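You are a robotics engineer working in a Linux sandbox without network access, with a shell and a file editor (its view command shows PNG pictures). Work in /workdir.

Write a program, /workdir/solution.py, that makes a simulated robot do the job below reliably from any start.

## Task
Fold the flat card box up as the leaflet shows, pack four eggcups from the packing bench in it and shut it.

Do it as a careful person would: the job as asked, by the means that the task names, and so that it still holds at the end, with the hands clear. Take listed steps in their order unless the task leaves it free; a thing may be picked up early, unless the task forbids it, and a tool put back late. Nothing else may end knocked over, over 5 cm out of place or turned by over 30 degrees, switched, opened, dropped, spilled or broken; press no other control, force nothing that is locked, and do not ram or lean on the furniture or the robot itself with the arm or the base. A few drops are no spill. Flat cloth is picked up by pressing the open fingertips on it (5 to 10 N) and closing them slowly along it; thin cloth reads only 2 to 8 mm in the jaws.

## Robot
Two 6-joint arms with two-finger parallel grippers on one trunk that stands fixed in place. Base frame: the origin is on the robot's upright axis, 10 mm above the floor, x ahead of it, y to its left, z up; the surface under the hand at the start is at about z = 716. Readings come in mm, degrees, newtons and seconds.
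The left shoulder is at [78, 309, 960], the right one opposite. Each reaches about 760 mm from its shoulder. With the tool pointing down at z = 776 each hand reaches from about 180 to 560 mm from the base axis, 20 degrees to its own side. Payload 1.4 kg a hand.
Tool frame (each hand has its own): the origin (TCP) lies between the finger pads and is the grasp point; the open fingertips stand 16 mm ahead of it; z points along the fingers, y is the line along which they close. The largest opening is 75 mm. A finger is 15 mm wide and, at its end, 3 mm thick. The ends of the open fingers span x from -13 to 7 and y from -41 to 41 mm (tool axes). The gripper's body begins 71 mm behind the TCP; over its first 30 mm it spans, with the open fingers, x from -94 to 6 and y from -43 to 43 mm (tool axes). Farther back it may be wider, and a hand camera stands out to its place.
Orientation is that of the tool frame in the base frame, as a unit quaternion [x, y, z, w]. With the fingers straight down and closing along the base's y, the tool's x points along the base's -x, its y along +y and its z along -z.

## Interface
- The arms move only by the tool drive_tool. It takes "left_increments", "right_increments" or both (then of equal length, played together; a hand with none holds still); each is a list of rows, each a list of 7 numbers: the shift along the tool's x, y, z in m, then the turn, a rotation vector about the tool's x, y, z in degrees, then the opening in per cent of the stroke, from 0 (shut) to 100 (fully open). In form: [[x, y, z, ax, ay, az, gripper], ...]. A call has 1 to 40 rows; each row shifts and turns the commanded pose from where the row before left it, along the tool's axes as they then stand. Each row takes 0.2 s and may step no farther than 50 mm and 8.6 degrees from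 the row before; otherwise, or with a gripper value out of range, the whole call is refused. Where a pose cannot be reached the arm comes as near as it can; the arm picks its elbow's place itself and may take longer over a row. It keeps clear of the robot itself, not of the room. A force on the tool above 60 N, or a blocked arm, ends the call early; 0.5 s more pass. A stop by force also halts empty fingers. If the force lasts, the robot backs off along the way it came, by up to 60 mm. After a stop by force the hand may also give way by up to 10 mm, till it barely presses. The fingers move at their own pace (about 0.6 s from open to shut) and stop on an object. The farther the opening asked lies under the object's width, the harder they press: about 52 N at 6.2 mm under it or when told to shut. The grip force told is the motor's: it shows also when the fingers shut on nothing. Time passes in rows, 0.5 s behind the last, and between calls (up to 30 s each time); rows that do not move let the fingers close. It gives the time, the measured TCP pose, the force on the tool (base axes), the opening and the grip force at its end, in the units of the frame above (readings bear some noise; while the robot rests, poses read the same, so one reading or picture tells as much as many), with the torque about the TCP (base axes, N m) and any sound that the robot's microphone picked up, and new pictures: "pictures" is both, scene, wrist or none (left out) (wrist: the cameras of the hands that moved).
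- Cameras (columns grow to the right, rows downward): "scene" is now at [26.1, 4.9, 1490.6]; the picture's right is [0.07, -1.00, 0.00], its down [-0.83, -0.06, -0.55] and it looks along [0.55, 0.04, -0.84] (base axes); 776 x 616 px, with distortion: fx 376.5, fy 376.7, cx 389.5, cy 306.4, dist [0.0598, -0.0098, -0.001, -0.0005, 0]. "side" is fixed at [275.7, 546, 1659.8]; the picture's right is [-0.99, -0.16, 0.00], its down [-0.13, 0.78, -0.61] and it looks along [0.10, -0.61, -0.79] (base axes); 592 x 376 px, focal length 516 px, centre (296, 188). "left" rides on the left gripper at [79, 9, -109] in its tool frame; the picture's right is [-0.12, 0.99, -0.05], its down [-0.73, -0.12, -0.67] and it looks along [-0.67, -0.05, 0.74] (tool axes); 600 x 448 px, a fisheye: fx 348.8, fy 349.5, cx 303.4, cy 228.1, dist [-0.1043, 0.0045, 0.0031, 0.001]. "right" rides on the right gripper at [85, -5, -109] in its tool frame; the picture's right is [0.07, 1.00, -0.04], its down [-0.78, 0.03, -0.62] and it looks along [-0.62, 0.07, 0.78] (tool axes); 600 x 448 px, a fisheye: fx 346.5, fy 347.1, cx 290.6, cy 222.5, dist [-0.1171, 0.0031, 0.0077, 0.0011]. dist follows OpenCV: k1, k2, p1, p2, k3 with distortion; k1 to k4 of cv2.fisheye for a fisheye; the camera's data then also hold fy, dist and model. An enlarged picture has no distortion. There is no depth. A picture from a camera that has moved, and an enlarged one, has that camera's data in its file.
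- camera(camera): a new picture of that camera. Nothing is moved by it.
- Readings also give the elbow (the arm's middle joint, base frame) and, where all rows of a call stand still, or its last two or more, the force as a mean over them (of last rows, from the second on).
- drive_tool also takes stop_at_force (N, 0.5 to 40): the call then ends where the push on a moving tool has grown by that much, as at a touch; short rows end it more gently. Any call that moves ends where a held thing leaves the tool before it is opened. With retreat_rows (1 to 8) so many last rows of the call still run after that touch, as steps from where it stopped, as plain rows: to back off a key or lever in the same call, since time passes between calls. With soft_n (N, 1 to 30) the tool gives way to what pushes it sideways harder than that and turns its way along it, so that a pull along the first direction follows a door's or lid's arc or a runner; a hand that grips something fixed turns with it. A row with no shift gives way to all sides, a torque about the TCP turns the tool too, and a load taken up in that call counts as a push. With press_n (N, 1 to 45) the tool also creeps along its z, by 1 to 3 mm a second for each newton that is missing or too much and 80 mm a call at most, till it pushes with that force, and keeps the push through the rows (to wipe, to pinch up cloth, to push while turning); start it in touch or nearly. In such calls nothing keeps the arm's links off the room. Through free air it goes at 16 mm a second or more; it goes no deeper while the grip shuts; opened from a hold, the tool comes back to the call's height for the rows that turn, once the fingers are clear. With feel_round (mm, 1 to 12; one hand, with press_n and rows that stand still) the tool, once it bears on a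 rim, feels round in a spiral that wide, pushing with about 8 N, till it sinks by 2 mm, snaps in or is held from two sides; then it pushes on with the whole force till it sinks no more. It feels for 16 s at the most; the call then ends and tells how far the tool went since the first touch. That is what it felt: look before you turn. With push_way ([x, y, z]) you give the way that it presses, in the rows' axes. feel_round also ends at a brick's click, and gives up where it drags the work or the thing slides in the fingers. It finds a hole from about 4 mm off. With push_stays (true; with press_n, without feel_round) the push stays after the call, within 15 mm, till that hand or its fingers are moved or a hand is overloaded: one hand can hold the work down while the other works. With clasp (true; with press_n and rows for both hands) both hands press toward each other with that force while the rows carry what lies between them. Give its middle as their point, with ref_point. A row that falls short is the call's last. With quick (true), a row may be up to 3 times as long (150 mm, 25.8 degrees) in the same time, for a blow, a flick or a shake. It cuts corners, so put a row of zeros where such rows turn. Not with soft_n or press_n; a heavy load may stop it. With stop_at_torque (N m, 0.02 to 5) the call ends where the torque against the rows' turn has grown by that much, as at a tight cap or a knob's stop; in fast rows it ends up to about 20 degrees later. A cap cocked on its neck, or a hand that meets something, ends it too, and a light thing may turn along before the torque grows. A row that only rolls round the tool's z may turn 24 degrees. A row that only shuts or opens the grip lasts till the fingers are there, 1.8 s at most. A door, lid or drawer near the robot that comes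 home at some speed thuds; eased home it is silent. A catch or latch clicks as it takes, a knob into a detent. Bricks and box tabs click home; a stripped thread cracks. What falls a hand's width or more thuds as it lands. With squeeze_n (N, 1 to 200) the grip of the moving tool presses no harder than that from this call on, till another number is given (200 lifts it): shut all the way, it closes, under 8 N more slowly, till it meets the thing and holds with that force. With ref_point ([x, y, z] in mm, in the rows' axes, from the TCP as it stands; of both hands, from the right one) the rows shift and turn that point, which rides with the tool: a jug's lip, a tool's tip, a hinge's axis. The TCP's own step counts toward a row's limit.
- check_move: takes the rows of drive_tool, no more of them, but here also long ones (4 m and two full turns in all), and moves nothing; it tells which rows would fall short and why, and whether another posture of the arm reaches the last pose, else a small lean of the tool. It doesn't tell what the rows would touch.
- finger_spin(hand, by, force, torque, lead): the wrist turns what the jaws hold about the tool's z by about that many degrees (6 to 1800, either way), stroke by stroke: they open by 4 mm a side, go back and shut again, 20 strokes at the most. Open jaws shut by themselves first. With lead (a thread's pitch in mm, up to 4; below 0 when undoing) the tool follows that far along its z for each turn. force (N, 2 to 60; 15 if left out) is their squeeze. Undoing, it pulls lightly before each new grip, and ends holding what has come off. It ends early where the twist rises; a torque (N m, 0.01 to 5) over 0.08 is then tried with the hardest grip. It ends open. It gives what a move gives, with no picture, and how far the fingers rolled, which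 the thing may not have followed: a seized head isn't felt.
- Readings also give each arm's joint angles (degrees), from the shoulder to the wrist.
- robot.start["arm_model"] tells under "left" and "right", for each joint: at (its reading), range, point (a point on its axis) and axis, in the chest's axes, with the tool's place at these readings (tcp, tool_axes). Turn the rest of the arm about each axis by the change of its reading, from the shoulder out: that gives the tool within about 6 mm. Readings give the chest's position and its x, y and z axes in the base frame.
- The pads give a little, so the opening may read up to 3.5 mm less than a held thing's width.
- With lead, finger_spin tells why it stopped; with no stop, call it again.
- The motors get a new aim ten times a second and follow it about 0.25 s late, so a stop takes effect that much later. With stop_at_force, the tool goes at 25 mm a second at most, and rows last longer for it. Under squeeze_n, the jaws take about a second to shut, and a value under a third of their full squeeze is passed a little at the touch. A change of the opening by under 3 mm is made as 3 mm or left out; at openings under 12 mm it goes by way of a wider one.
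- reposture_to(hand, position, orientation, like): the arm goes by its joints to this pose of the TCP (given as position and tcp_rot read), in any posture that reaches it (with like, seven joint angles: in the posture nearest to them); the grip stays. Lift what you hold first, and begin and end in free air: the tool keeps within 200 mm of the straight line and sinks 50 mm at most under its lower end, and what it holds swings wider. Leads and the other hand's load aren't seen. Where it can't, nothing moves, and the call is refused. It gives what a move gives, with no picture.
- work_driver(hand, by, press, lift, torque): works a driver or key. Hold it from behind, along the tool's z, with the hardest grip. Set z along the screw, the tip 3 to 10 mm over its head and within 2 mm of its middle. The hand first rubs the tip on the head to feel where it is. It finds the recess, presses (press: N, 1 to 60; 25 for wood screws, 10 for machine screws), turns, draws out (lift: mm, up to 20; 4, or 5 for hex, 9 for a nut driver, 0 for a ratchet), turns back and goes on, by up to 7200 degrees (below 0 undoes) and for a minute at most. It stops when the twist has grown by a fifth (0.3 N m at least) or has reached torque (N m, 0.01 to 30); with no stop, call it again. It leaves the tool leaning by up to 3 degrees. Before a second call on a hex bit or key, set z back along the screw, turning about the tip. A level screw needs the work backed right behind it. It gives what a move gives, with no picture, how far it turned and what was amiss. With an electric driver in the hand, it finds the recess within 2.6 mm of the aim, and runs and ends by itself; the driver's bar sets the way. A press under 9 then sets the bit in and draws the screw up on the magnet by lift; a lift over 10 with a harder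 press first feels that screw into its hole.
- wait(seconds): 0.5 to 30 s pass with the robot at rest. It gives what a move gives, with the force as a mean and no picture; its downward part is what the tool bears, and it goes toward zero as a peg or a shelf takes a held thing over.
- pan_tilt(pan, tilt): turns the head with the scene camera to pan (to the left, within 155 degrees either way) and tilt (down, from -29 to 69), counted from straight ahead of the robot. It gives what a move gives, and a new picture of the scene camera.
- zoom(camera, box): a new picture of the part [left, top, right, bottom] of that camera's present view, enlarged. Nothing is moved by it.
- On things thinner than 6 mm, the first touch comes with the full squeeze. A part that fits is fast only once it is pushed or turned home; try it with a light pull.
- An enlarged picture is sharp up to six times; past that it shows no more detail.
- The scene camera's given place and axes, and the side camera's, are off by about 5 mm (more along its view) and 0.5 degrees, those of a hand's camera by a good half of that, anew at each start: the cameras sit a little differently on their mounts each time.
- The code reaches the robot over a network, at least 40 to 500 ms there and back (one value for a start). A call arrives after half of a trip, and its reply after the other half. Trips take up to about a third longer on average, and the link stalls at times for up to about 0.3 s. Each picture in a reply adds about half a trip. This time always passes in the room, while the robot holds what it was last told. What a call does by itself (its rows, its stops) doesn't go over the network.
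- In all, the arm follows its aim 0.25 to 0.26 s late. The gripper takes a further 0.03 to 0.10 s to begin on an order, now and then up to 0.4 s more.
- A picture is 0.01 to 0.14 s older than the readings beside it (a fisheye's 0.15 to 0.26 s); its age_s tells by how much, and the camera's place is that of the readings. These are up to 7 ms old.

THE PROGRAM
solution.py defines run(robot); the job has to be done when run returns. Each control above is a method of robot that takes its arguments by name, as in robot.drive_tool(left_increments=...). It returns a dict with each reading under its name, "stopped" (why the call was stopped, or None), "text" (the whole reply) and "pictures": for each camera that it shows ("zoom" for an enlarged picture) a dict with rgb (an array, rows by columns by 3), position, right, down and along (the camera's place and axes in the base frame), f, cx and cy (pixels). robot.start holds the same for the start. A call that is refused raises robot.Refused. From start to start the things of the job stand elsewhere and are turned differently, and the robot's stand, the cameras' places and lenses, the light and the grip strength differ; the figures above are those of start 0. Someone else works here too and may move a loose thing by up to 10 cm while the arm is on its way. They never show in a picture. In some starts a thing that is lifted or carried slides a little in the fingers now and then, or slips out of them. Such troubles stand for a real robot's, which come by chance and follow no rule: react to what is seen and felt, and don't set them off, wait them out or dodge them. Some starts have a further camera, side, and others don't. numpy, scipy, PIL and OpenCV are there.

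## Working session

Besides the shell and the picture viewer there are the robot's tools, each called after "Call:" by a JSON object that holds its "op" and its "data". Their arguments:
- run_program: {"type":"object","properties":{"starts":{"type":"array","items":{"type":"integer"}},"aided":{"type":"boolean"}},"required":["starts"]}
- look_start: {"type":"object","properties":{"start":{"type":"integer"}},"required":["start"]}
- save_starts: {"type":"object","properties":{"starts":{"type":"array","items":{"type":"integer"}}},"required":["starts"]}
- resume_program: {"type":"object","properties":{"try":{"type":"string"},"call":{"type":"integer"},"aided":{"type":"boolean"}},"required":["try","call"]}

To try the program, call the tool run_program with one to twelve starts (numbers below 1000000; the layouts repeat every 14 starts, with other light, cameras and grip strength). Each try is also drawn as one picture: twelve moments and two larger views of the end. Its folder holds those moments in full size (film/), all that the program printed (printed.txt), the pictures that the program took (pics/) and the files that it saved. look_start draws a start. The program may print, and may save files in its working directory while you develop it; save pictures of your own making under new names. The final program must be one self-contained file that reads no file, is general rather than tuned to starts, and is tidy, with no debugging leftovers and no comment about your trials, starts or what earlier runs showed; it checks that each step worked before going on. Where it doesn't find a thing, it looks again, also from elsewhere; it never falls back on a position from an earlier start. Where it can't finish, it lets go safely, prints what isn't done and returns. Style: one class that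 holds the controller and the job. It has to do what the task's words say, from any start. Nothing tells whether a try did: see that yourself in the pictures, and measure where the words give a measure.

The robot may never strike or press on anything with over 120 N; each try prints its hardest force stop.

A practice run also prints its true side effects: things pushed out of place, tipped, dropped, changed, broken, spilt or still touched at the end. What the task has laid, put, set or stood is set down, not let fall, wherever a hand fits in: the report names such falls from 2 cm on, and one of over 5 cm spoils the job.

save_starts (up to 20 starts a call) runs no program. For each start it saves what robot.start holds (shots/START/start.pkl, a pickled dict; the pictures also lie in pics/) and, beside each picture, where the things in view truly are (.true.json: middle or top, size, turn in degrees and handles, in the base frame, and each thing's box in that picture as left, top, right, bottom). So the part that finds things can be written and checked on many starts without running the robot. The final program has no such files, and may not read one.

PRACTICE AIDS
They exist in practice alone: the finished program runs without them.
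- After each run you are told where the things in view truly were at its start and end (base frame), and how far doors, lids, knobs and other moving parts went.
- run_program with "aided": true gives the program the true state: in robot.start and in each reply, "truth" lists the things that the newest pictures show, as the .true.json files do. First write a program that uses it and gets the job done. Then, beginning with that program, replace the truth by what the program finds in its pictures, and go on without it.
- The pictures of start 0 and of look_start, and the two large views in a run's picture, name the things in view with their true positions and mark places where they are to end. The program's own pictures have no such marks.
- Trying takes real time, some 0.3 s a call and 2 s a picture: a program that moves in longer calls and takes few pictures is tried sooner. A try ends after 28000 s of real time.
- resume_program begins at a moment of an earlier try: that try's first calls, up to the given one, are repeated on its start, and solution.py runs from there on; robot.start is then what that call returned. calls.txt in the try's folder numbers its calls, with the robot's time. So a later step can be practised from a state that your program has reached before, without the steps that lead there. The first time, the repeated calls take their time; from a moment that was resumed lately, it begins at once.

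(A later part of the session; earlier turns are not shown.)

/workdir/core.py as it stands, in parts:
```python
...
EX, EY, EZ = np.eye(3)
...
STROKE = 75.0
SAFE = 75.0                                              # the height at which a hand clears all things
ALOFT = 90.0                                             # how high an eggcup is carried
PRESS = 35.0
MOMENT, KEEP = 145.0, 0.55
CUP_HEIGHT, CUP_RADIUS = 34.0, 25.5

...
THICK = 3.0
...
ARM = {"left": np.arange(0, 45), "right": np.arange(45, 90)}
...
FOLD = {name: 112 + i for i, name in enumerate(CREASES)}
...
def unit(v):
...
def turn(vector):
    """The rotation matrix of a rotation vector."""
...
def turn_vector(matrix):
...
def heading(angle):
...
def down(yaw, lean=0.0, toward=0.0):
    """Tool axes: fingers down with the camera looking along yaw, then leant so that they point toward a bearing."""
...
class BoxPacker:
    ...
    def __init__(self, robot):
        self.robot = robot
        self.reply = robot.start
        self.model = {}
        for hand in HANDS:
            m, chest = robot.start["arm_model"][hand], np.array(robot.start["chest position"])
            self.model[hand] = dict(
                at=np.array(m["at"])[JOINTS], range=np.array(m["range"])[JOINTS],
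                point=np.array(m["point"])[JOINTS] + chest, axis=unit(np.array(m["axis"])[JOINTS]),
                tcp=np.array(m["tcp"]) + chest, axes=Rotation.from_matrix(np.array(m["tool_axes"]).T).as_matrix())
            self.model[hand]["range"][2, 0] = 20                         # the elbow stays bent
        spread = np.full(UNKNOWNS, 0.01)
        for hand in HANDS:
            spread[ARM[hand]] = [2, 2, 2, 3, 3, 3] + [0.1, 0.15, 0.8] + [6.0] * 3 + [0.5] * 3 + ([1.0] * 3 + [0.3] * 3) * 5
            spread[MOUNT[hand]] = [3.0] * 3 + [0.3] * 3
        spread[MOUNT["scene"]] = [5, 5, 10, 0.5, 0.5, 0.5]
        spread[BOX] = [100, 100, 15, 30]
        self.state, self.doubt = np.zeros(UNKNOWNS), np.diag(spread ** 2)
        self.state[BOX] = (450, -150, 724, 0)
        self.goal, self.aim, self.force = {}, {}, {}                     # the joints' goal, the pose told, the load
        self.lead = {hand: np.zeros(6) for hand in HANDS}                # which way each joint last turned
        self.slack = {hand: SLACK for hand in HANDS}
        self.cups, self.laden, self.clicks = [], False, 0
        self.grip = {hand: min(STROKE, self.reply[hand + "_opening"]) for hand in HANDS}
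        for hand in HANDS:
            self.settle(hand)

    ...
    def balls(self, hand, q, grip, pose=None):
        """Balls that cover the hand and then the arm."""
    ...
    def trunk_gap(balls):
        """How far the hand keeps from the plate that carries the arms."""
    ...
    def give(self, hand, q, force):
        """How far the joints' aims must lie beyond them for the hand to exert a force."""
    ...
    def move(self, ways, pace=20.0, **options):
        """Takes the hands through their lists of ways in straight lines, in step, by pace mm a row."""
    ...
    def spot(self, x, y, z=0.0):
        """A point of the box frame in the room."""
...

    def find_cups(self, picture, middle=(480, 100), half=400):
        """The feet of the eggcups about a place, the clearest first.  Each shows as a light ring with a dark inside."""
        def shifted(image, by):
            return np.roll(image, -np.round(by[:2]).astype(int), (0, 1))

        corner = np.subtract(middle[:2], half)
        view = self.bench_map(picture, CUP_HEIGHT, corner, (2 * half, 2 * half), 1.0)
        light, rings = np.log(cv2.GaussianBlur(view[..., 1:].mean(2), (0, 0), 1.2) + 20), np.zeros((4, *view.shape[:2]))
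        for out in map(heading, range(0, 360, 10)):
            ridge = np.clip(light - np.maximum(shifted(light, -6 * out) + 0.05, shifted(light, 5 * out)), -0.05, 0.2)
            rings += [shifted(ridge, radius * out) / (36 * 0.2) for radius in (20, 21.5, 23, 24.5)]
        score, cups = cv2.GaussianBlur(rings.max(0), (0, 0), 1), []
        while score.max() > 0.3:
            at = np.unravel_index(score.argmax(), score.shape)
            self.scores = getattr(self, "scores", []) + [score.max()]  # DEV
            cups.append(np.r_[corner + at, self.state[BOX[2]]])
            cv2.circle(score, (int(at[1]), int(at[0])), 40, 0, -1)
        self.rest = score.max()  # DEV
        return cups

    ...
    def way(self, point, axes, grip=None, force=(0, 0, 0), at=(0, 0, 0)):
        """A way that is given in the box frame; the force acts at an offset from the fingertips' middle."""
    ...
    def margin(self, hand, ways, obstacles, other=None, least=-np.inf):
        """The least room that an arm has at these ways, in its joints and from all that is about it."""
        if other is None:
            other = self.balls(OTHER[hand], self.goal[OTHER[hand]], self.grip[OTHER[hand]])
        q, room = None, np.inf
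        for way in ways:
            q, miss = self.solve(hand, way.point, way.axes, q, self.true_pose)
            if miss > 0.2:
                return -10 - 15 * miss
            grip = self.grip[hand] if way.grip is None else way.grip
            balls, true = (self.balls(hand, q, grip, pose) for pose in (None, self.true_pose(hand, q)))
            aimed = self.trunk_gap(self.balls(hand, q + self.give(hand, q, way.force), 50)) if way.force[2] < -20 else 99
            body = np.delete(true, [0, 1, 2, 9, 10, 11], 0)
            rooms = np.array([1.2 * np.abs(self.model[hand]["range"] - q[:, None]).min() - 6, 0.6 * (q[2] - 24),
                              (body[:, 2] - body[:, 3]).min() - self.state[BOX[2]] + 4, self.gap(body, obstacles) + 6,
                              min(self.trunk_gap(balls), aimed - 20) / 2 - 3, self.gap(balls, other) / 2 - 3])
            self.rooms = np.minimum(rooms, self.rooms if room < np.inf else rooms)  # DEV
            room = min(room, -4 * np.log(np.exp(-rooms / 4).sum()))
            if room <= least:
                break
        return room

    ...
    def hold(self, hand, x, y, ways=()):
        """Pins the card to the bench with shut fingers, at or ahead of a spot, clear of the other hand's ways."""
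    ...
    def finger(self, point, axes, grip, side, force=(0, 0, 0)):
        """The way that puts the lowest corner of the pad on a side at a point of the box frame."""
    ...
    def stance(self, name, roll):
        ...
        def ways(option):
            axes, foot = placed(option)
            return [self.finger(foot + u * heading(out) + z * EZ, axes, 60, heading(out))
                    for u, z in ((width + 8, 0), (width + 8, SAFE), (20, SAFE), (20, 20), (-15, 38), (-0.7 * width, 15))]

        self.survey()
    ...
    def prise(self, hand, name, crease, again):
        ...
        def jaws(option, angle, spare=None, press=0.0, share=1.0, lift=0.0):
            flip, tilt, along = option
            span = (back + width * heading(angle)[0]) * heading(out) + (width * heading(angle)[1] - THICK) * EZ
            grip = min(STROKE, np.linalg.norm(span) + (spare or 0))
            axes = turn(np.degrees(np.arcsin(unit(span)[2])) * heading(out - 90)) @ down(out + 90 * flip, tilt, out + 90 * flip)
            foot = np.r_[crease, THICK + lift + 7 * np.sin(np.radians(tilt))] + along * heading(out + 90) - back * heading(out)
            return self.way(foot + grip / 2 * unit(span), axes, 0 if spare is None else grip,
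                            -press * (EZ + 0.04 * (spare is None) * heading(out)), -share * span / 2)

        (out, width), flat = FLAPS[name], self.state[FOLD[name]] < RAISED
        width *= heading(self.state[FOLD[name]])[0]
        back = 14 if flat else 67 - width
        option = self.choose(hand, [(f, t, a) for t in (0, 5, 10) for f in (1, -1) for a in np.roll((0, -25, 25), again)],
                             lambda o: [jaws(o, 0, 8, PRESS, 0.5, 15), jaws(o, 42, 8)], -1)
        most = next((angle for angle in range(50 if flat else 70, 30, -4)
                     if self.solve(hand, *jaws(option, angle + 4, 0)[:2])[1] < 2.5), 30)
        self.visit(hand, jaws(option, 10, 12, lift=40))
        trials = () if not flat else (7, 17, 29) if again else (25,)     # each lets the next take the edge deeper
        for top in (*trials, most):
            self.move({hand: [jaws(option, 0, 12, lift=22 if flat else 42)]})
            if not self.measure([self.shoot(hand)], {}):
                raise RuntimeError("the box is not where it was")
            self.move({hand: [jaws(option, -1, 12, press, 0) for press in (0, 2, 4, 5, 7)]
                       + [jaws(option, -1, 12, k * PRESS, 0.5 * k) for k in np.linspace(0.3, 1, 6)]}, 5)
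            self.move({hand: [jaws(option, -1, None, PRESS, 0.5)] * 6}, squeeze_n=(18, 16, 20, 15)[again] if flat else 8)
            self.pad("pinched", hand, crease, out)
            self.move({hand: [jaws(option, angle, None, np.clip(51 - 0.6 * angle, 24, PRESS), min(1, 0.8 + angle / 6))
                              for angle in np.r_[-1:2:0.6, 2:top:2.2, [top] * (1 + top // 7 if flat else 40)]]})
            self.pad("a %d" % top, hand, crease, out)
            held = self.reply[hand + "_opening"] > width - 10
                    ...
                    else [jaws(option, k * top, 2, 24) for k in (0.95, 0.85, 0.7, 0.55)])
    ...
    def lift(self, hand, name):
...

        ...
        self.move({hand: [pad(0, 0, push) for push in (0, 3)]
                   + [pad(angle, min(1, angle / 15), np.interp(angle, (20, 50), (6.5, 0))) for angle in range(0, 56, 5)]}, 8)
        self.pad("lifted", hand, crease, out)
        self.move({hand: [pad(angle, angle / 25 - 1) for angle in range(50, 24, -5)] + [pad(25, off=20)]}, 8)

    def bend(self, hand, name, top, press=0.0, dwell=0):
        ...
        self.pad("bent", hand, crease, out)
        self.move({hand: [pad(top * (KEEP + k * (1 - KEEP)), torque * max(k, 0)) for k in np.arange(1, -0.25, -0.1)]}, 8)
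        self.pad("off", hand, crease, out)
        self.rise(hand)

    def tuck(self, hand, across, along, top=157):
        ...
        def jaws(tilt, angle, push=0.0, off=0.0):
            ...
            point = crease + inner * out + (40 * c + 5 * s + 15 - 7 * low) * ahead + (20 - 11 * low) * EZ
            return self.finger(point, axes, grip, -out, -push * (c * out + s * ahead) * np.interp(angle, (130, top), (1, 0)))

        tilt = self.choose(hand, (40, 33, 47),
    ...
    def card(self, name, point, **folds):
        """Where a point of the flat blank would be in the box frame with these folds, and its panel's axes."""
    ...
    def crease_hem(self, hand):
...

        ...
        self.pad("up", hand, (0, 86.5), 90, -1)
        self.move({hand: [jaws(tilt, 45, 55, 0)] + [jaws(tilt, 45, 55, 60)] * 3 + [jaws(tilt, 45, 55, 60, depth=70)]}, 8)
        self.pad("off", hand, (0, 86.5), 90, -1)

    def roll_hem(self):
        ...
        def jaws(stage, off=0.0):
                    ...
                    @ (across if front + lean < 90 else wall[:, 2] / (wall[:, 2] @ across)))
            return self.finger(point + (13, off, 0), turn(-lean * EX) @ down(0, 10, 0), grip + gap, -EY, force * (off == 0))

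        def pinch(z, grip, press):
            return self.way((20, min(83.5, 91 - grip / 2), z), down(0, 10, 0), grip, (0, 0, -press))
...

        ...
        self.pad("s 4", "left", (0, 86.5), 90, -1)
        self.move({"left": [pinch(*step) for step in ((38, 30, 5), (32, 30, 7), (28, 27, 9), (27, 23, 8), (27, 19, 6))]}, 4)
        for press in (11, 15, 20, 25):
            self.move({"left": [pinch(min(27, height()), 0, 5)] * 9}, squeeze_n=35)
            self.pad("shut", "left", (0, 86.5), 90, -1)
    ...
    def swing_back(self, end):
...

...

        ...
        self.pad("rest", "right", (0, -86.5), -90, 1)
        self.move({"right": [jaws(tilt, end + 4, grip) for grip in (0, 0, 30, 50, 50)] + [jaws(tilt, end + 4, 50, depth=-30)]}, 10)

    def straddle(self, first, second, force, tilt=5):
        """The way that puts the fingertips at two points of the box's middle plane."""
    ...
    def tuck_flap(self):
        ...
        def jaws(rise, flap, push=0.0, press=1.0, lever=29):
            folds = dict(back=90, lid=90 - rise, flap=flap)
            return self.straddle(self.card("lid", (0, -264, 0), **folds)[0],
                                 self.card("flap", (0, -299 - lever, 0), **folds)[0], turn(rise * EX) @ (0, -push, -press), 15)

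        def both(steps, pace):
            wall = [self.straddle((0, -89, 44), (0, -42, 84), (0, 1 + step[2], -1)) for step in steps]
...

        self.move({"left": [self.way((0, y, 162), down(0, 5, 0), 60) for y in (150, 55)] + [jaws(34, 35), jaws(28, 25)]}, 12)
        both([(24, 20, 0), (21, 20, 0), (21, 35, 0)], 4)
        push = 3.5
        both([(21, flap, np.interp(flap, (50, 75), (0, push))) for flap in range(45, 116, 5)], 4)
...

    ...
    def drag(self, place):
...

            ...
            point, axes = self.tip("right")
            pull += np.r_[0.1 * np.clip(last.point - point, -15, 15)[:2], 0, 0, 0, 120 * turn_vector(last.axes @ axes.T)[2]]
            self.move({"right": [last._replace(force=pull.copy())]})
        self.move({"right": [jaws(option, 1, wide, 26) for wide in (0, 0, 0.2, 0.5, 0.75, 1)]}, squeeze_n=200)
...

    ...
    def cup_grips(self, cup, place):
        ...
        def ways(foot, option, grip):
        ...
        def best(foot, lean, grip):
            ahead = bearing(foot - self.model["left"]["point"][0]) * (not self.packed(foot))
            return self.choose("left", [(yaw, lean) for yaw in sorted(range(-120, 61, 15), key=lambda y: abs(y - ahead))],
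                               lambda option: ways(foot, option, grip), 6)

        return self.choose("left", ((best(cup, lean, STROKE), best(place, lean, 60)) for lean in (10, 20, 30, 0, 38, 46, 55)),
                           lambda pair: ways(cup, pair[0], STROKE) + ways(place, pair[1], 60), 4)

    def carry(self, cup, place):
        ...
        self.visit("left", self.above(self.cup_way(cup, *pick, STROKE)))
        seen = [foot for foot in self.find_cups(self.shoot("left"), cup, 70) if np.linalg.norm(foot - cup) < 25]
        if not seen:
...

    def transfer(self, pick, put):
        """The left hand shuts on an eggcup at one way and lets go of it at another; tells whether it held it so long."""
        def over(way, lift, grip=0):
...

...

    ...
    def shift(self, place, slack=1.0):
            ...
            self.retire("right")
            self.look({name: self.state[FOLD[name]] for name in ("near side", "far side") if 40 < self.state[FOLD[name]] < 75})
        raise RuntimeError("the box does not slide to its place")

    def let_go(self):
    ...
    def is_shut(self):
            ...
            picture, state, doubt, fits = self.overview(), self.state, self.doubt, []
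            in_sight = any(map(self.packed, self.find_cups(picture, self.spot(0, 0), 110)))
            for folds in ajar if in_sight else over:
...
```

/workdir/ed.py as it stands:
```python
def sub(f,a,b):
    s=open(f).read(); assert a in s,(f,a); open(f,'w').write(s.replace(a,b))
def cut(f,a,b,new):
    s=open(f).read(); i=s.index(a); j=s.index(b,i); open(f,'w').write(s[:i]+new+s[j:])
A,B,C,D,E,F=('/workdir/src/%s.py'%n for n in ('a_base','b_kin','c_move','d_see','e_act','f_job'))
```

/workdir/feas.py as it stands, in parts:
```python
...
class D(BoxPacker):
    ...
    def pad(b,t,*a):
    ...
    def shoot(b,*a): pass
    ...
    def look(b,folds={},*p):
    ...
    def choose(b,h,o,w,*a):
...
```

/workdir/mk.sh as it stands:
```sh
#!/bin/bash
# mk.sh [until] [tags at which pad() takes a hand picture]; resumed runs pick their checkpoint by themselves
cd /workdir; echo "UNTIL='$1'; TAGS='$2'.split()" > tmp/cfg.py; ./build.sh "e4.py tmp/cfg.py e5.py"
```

```bash
cd /workdir; cat > tmp/x.py <<'EOF'
from ed import *
sub(D,"def find_cups(self, picture, middle=(480, 100), half=400):","def find_cups(self, picture, middle=(480, 100), half=400, least=0.52):")
sub(D,"while score.max() > 0.3:","while score.max() > least:")
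sub(E,'''        seen = [foot for foot in self.find_cups(self.shoot("left"), cup, 70) if np.linalg.norm(foot - cup) < 25]''','''        seen = [foot for foot in self.find_cups(self.shoot("left"), cup, 70, 0.3) if np.linalg.norm(foot - cup) < 25]''')
sub(F,"self.find_cups(picture, self.spot(0, 0), 110)","self.find_cups(picture, self.spot(0, 0), 110, 0.3)")
# long lines
sub(A,"""            spread[ARM[hand]] = [2, 2, 2, 3, 3, 3] + [0.1, 0.15, 0.8] + [6.0] * 3 + [0.5] * 3 + ([1.0] * 3 + [0.3] * 3) * 5
""","""            spread[ARM[hand]] = ([2, 2, 2, 3, 3, 3] + [0.1, 0.15, 0.8]   # each joint's offset, and the sag of three
                                 + [6.0] * 3 + [0.5] * 3 + ([1.0] * 3 + [0.3] * 3) * 5)  # each link's shift and turn
""")
sub(E,"""            aimed = self.trunk_gap(self.balls(hand, q + self.give(hand, q, way.force), 50)) if way.force[2] < -20 else 99
""","""            trunk = self.trunk_gap(balls)
            if way.force[2] < -20:                                       # the robot keeps the aim clear of itself too
                trunk = min(trunk, self.trunk_gap(self.balls(hand, q + self.give(hand, q, way.force), 50)) - 20)
""")
sub(E,"min(self.trunk_gap(balls), aimed - 20) / 2 - 3,","min(trunk, 79) / 2 - 3,")
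sub(E,"""            return [self.finger(foot + u * heading(out) + z * EZ, axes, 60, heading(out))
                    for u, z in ((width + 8, 0), (width + 8, SAFE), (20, SAFE), (20, 20), (-15, 38), (-0.7 * width, 15))]
""","""            return [self.finger(foot + u * heading(out) + z * EZ, axes, 60, heading(out)) for u, z in
                    ((width + 8, 0), (width + 8, SAFE), (20, SAFE), (20, 20), (-15, 38), (-0.7 * width, 15))]
""")
sub(E,"""            axes = turn(np.degrees(np.arcsin(unit(span)[2])) * heading(out - 90)) @ down(out + 90 * flip, tilt, out + 90 * flip)
            foot = np.r_[crease, THICK + lift + 7 * np.sin(np.radians(tilt))] + along * heading(out + 90) - back * heading(out)
            return self.way(foot + grip / 2 * unit(span), axes, 0 if spare is None else grip,
""","""            slope, yaw = np.degrees(np.arcsin(unit(span)[2])), out + 90 * flip
            axes = turn(slope * heading(out - 90)) @ down(yaw, tilt, yaw)
            foot = np.r_[crease, THICK + lift + 7 * np.sin(np.radians(tilt))] + along * heading(out + 90)
            return self.way(foot - back * heading(out) + grip / 2 * unit(span), axes, 0 if spare is None else grip,
""")
sub(E,"""        option = self.choose(hand, [(f, t, a) for t in (0, 5, 10) for f in (1, -1) for a in np.roll((0, -25, 25), again)],
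                             lambda o: [jaws(o, 0, 8, PRESS, 0.5, 15), jaws(o, 42, 8)], -1)
""","""        options = [(f, t, a) for t in (0, 5, 10) for f in (1, -1) for a in np.roll((0, -25, 25), again)]
        option = self.choose(hand, options, lambda o: [jaws(o, 0, 8, PRESS, 0.5, 15), jaws(o, 42, 8)], -1)
""")
sub(E,"""            self.move({hand: [jaws(option, -1, None, PRESS, 0.5)] * 6}, squeeze_n=(18, 16, 20, 15)[again] if flat else 8)
""","""            self.move({hand: [jaws(option, -1, None, PRESS, 0.5)] * 6}, squeeze_n=squeeze)
""")
sub(E,"        back = 14 if flat else 67 - width\n","        back, squeeze = (14, (18, 16, 20, 15)[again]) if flat else (67 - width, 8)\n")
sub(E,"""                   + [pad(angle, min(1, angle / 15), np.interp(angle, (20, 50), (6.5, 0))) for angle in range(0, 56, 5)]}, 8)
""","""                   + [pad(a, min(1, a / 15), np.interp(a, (20, 50), (6.5, 0))) for a in range(0, 56, 5)]}, 8)
""")
sub(E,"""        self.move({hand: [pad(top * (KEEP + k * (1 - KEEP)), torque * max(k, 0)) for k in np.arange(1, -0.25, -0.1)]}, 8)
""","""        self.move({hand: [pad(top * (KEEP + k * (1 - KEEP)), torque * max(k, 0))
                          for k in np.arange(1, -0.25, -0.1)]}, 8)
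""")
sub(E,"""            return self.finger(point, axes, grip, -out, -push * (c * out + s * ahead) * np.interp(angle, (130, top), (1, 0)))
""","""            push *= np.interp(angle, (130, top), (1, 0))
            return self.finger(point, axes, grip, -out, -push * (c * out + s * ahead))
""")
sub(E,"""        self.move({hand: [jaws(tilt, 45, 55, 0)] + [jaws(tilt, 45, 55, 60)] * 3 + [jaws(tilt, 45, 55, 60, depth=70)]}, 8)
""","""        self.move({hand: [jaws(tilt, 45, 55, grip) for grip in (0, 60, 60, 60)]
                   + [jaws(tilt, 45, 55, 60, depth=70)]}, 8)
""")
sub(E,"""            return self.finger(point + (13, off, 0), turn(-lean * EX) @ down(0, 10, 0), grip + gap, -EY, force * (off == 0))
""","""            return self.finger(point + (13, off, 0), turn(-lean * EX) @ down(0, 10, 0), grip + gap, -EY,
                               force * (off == 0))
""")
sub(E,"""        self.move({"left": [pinch(*step) for step in ((38, 30, 5), (32, 30, 7), (28, 27, 9), (27, 23, 8), (27, 19, 6))]}, 4)
""","""        self.move({"left": [pinch(*step) for step in
                            ((38, 30, 5), (32, 30, 7), (28, 27, 9), (27, 23, 8), (27, 19, 6))]}, 4)
""")
sub(E,"""        self.move({"right": [jaws(tilt, end + 4, grip) for grip in (0, 0, 30, 50, 50)] + [jaws(tilt, end + 4, 50, depth=-30)]}, 10)
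""","""        self.move({"right": [jaws(tilt, end + 4, grip) for grip in (0, 0, 30, 50, 50)]
                   + [jaws(tilt, end + 4, 50, depth=-30)]}, 10)
""")
sub(E,"""            return self.straddle(self.card("lid", (0, -264, 0), **folds)[0],
                                 self.card("flap", (0, -299 - lever, 0), **folds)[0], turn(rise * EX) @ (0, -push, -press), 15)
""","""            return self.straddle(self.card("lid", (0, -264, 0), **folds)[0],
                                 self.card("flap", (0, -299 - lever, 0), **folds)[0],
                                 turn(rise * EX) @ (0, -push, -press), 15)
""")
sub(E,"""        self.move({"left": [self.way((0, y, 162), down(0, 5, 0), 60) for y in (150, 55)] + [jaws(34, 35), jaws(28, 25)]}, 12)
""","""        self.move({"left": [self.way((0, y, 162), down(0, 5, 0), 60) for y in (150, 55)]
                   + [jaws(34, 35), jaws(28, 25)]}, 12)
""")
sub(E,"""            pull += np.r_[0.1 * np.clip(last.point - point, -15, 15)[:2], 0, 0, 0, 120 * turn_vector(last.axes @ axes.T)[2]]
""","""            pull[:2] += 0.1 * np.clip(last.point - point, -15, 15)[:2]
            pull[5] += 120 * turn_vector(last.axes @ axes.T)[2]
""")
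sub(E,"""            return self.choose("left", [(yaw, lean) for yaw in sorted(range(-120, 61, 15), key=lambda y: abs(y - ahead))],
                               lambda option: ways(foot, option, grip), 6)

        return self.choose("left", ((best(cup, lean, STROKE), best(place, lean, 60)) for lean in (10, 20, 30, 0, 38, 46, 55)),
                           lambda pair: ways(cup, pair[0], STROKE) + ways(place, pair[1], 60), 4)
""","""            yaws = sorted(range(-120, 61, 15), key=lambda yaw: abs(yaw - ahead))
            return self.choose("left", [(yaw, lean) for yaw in yaws], lambda option: ways(foot, option, grip), 6)

        pairs = ((best(cup, lean, STROKE), best(place, lean, 60)) for lean in (10, 20, 30, 0, 38, 46, 55))
        return self.choose("left", pairs, lambda pair: ways(cup, pair[0], STROKE) + ways(place, pair[1], 60), 4)
""")
sub(E,"""        seen = [foot for foot in self.find_cups(self.shoot("left"), cup, 70, 0.3) if np.linalg.norm(foot - cup) < 25]""","""        seen = [foot for foot in self.find_cups(self.shoot("left"), cup, 70, 0.3) if np.linalg.norm(foot - cup) < 25]""")
sub(E,'''"""The left hand shuts on an eggcup at one way and lets go of it at another; tells whether it held it so long."""''','''"""The left hand shuts on an eggcup at one way and lets it go at another; tells whether it kept hold."""''')
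sub(F,"""            self.look({name: self.state[FOLD[name]] for name in ("near side", "far side") if 40 < self.state[FOLD[name]] < 75})
""","""            self.look({name: self.state[FOLD[name]] for name in ("near side", "far side")
                       if 40 < self.state[FOLD[name]] < 75})
""")
sub(A,"""PRESS = 35.0
MOMENT, KEEP = 145.0, 0.55
""","""PRESS = 35.0                                             # how hard the fingers bear on the bench to prise an edge up
MOMENT = 145.0                                           # N mm that bend a crease
KEEP = 0.55                                              # the share of a bend that a crease keeps
""")
EOF
./py tmp/x.py; python3 fin.py; ./mk.sh; ./py feas.py 398,-5,0
```

```text
1671 lines; over 120: []
398.0 -5.0 0.0 prise:AIM24 prise:-1t prise:AIM12 view:AIM26 view:AIM25 hold:1x
```

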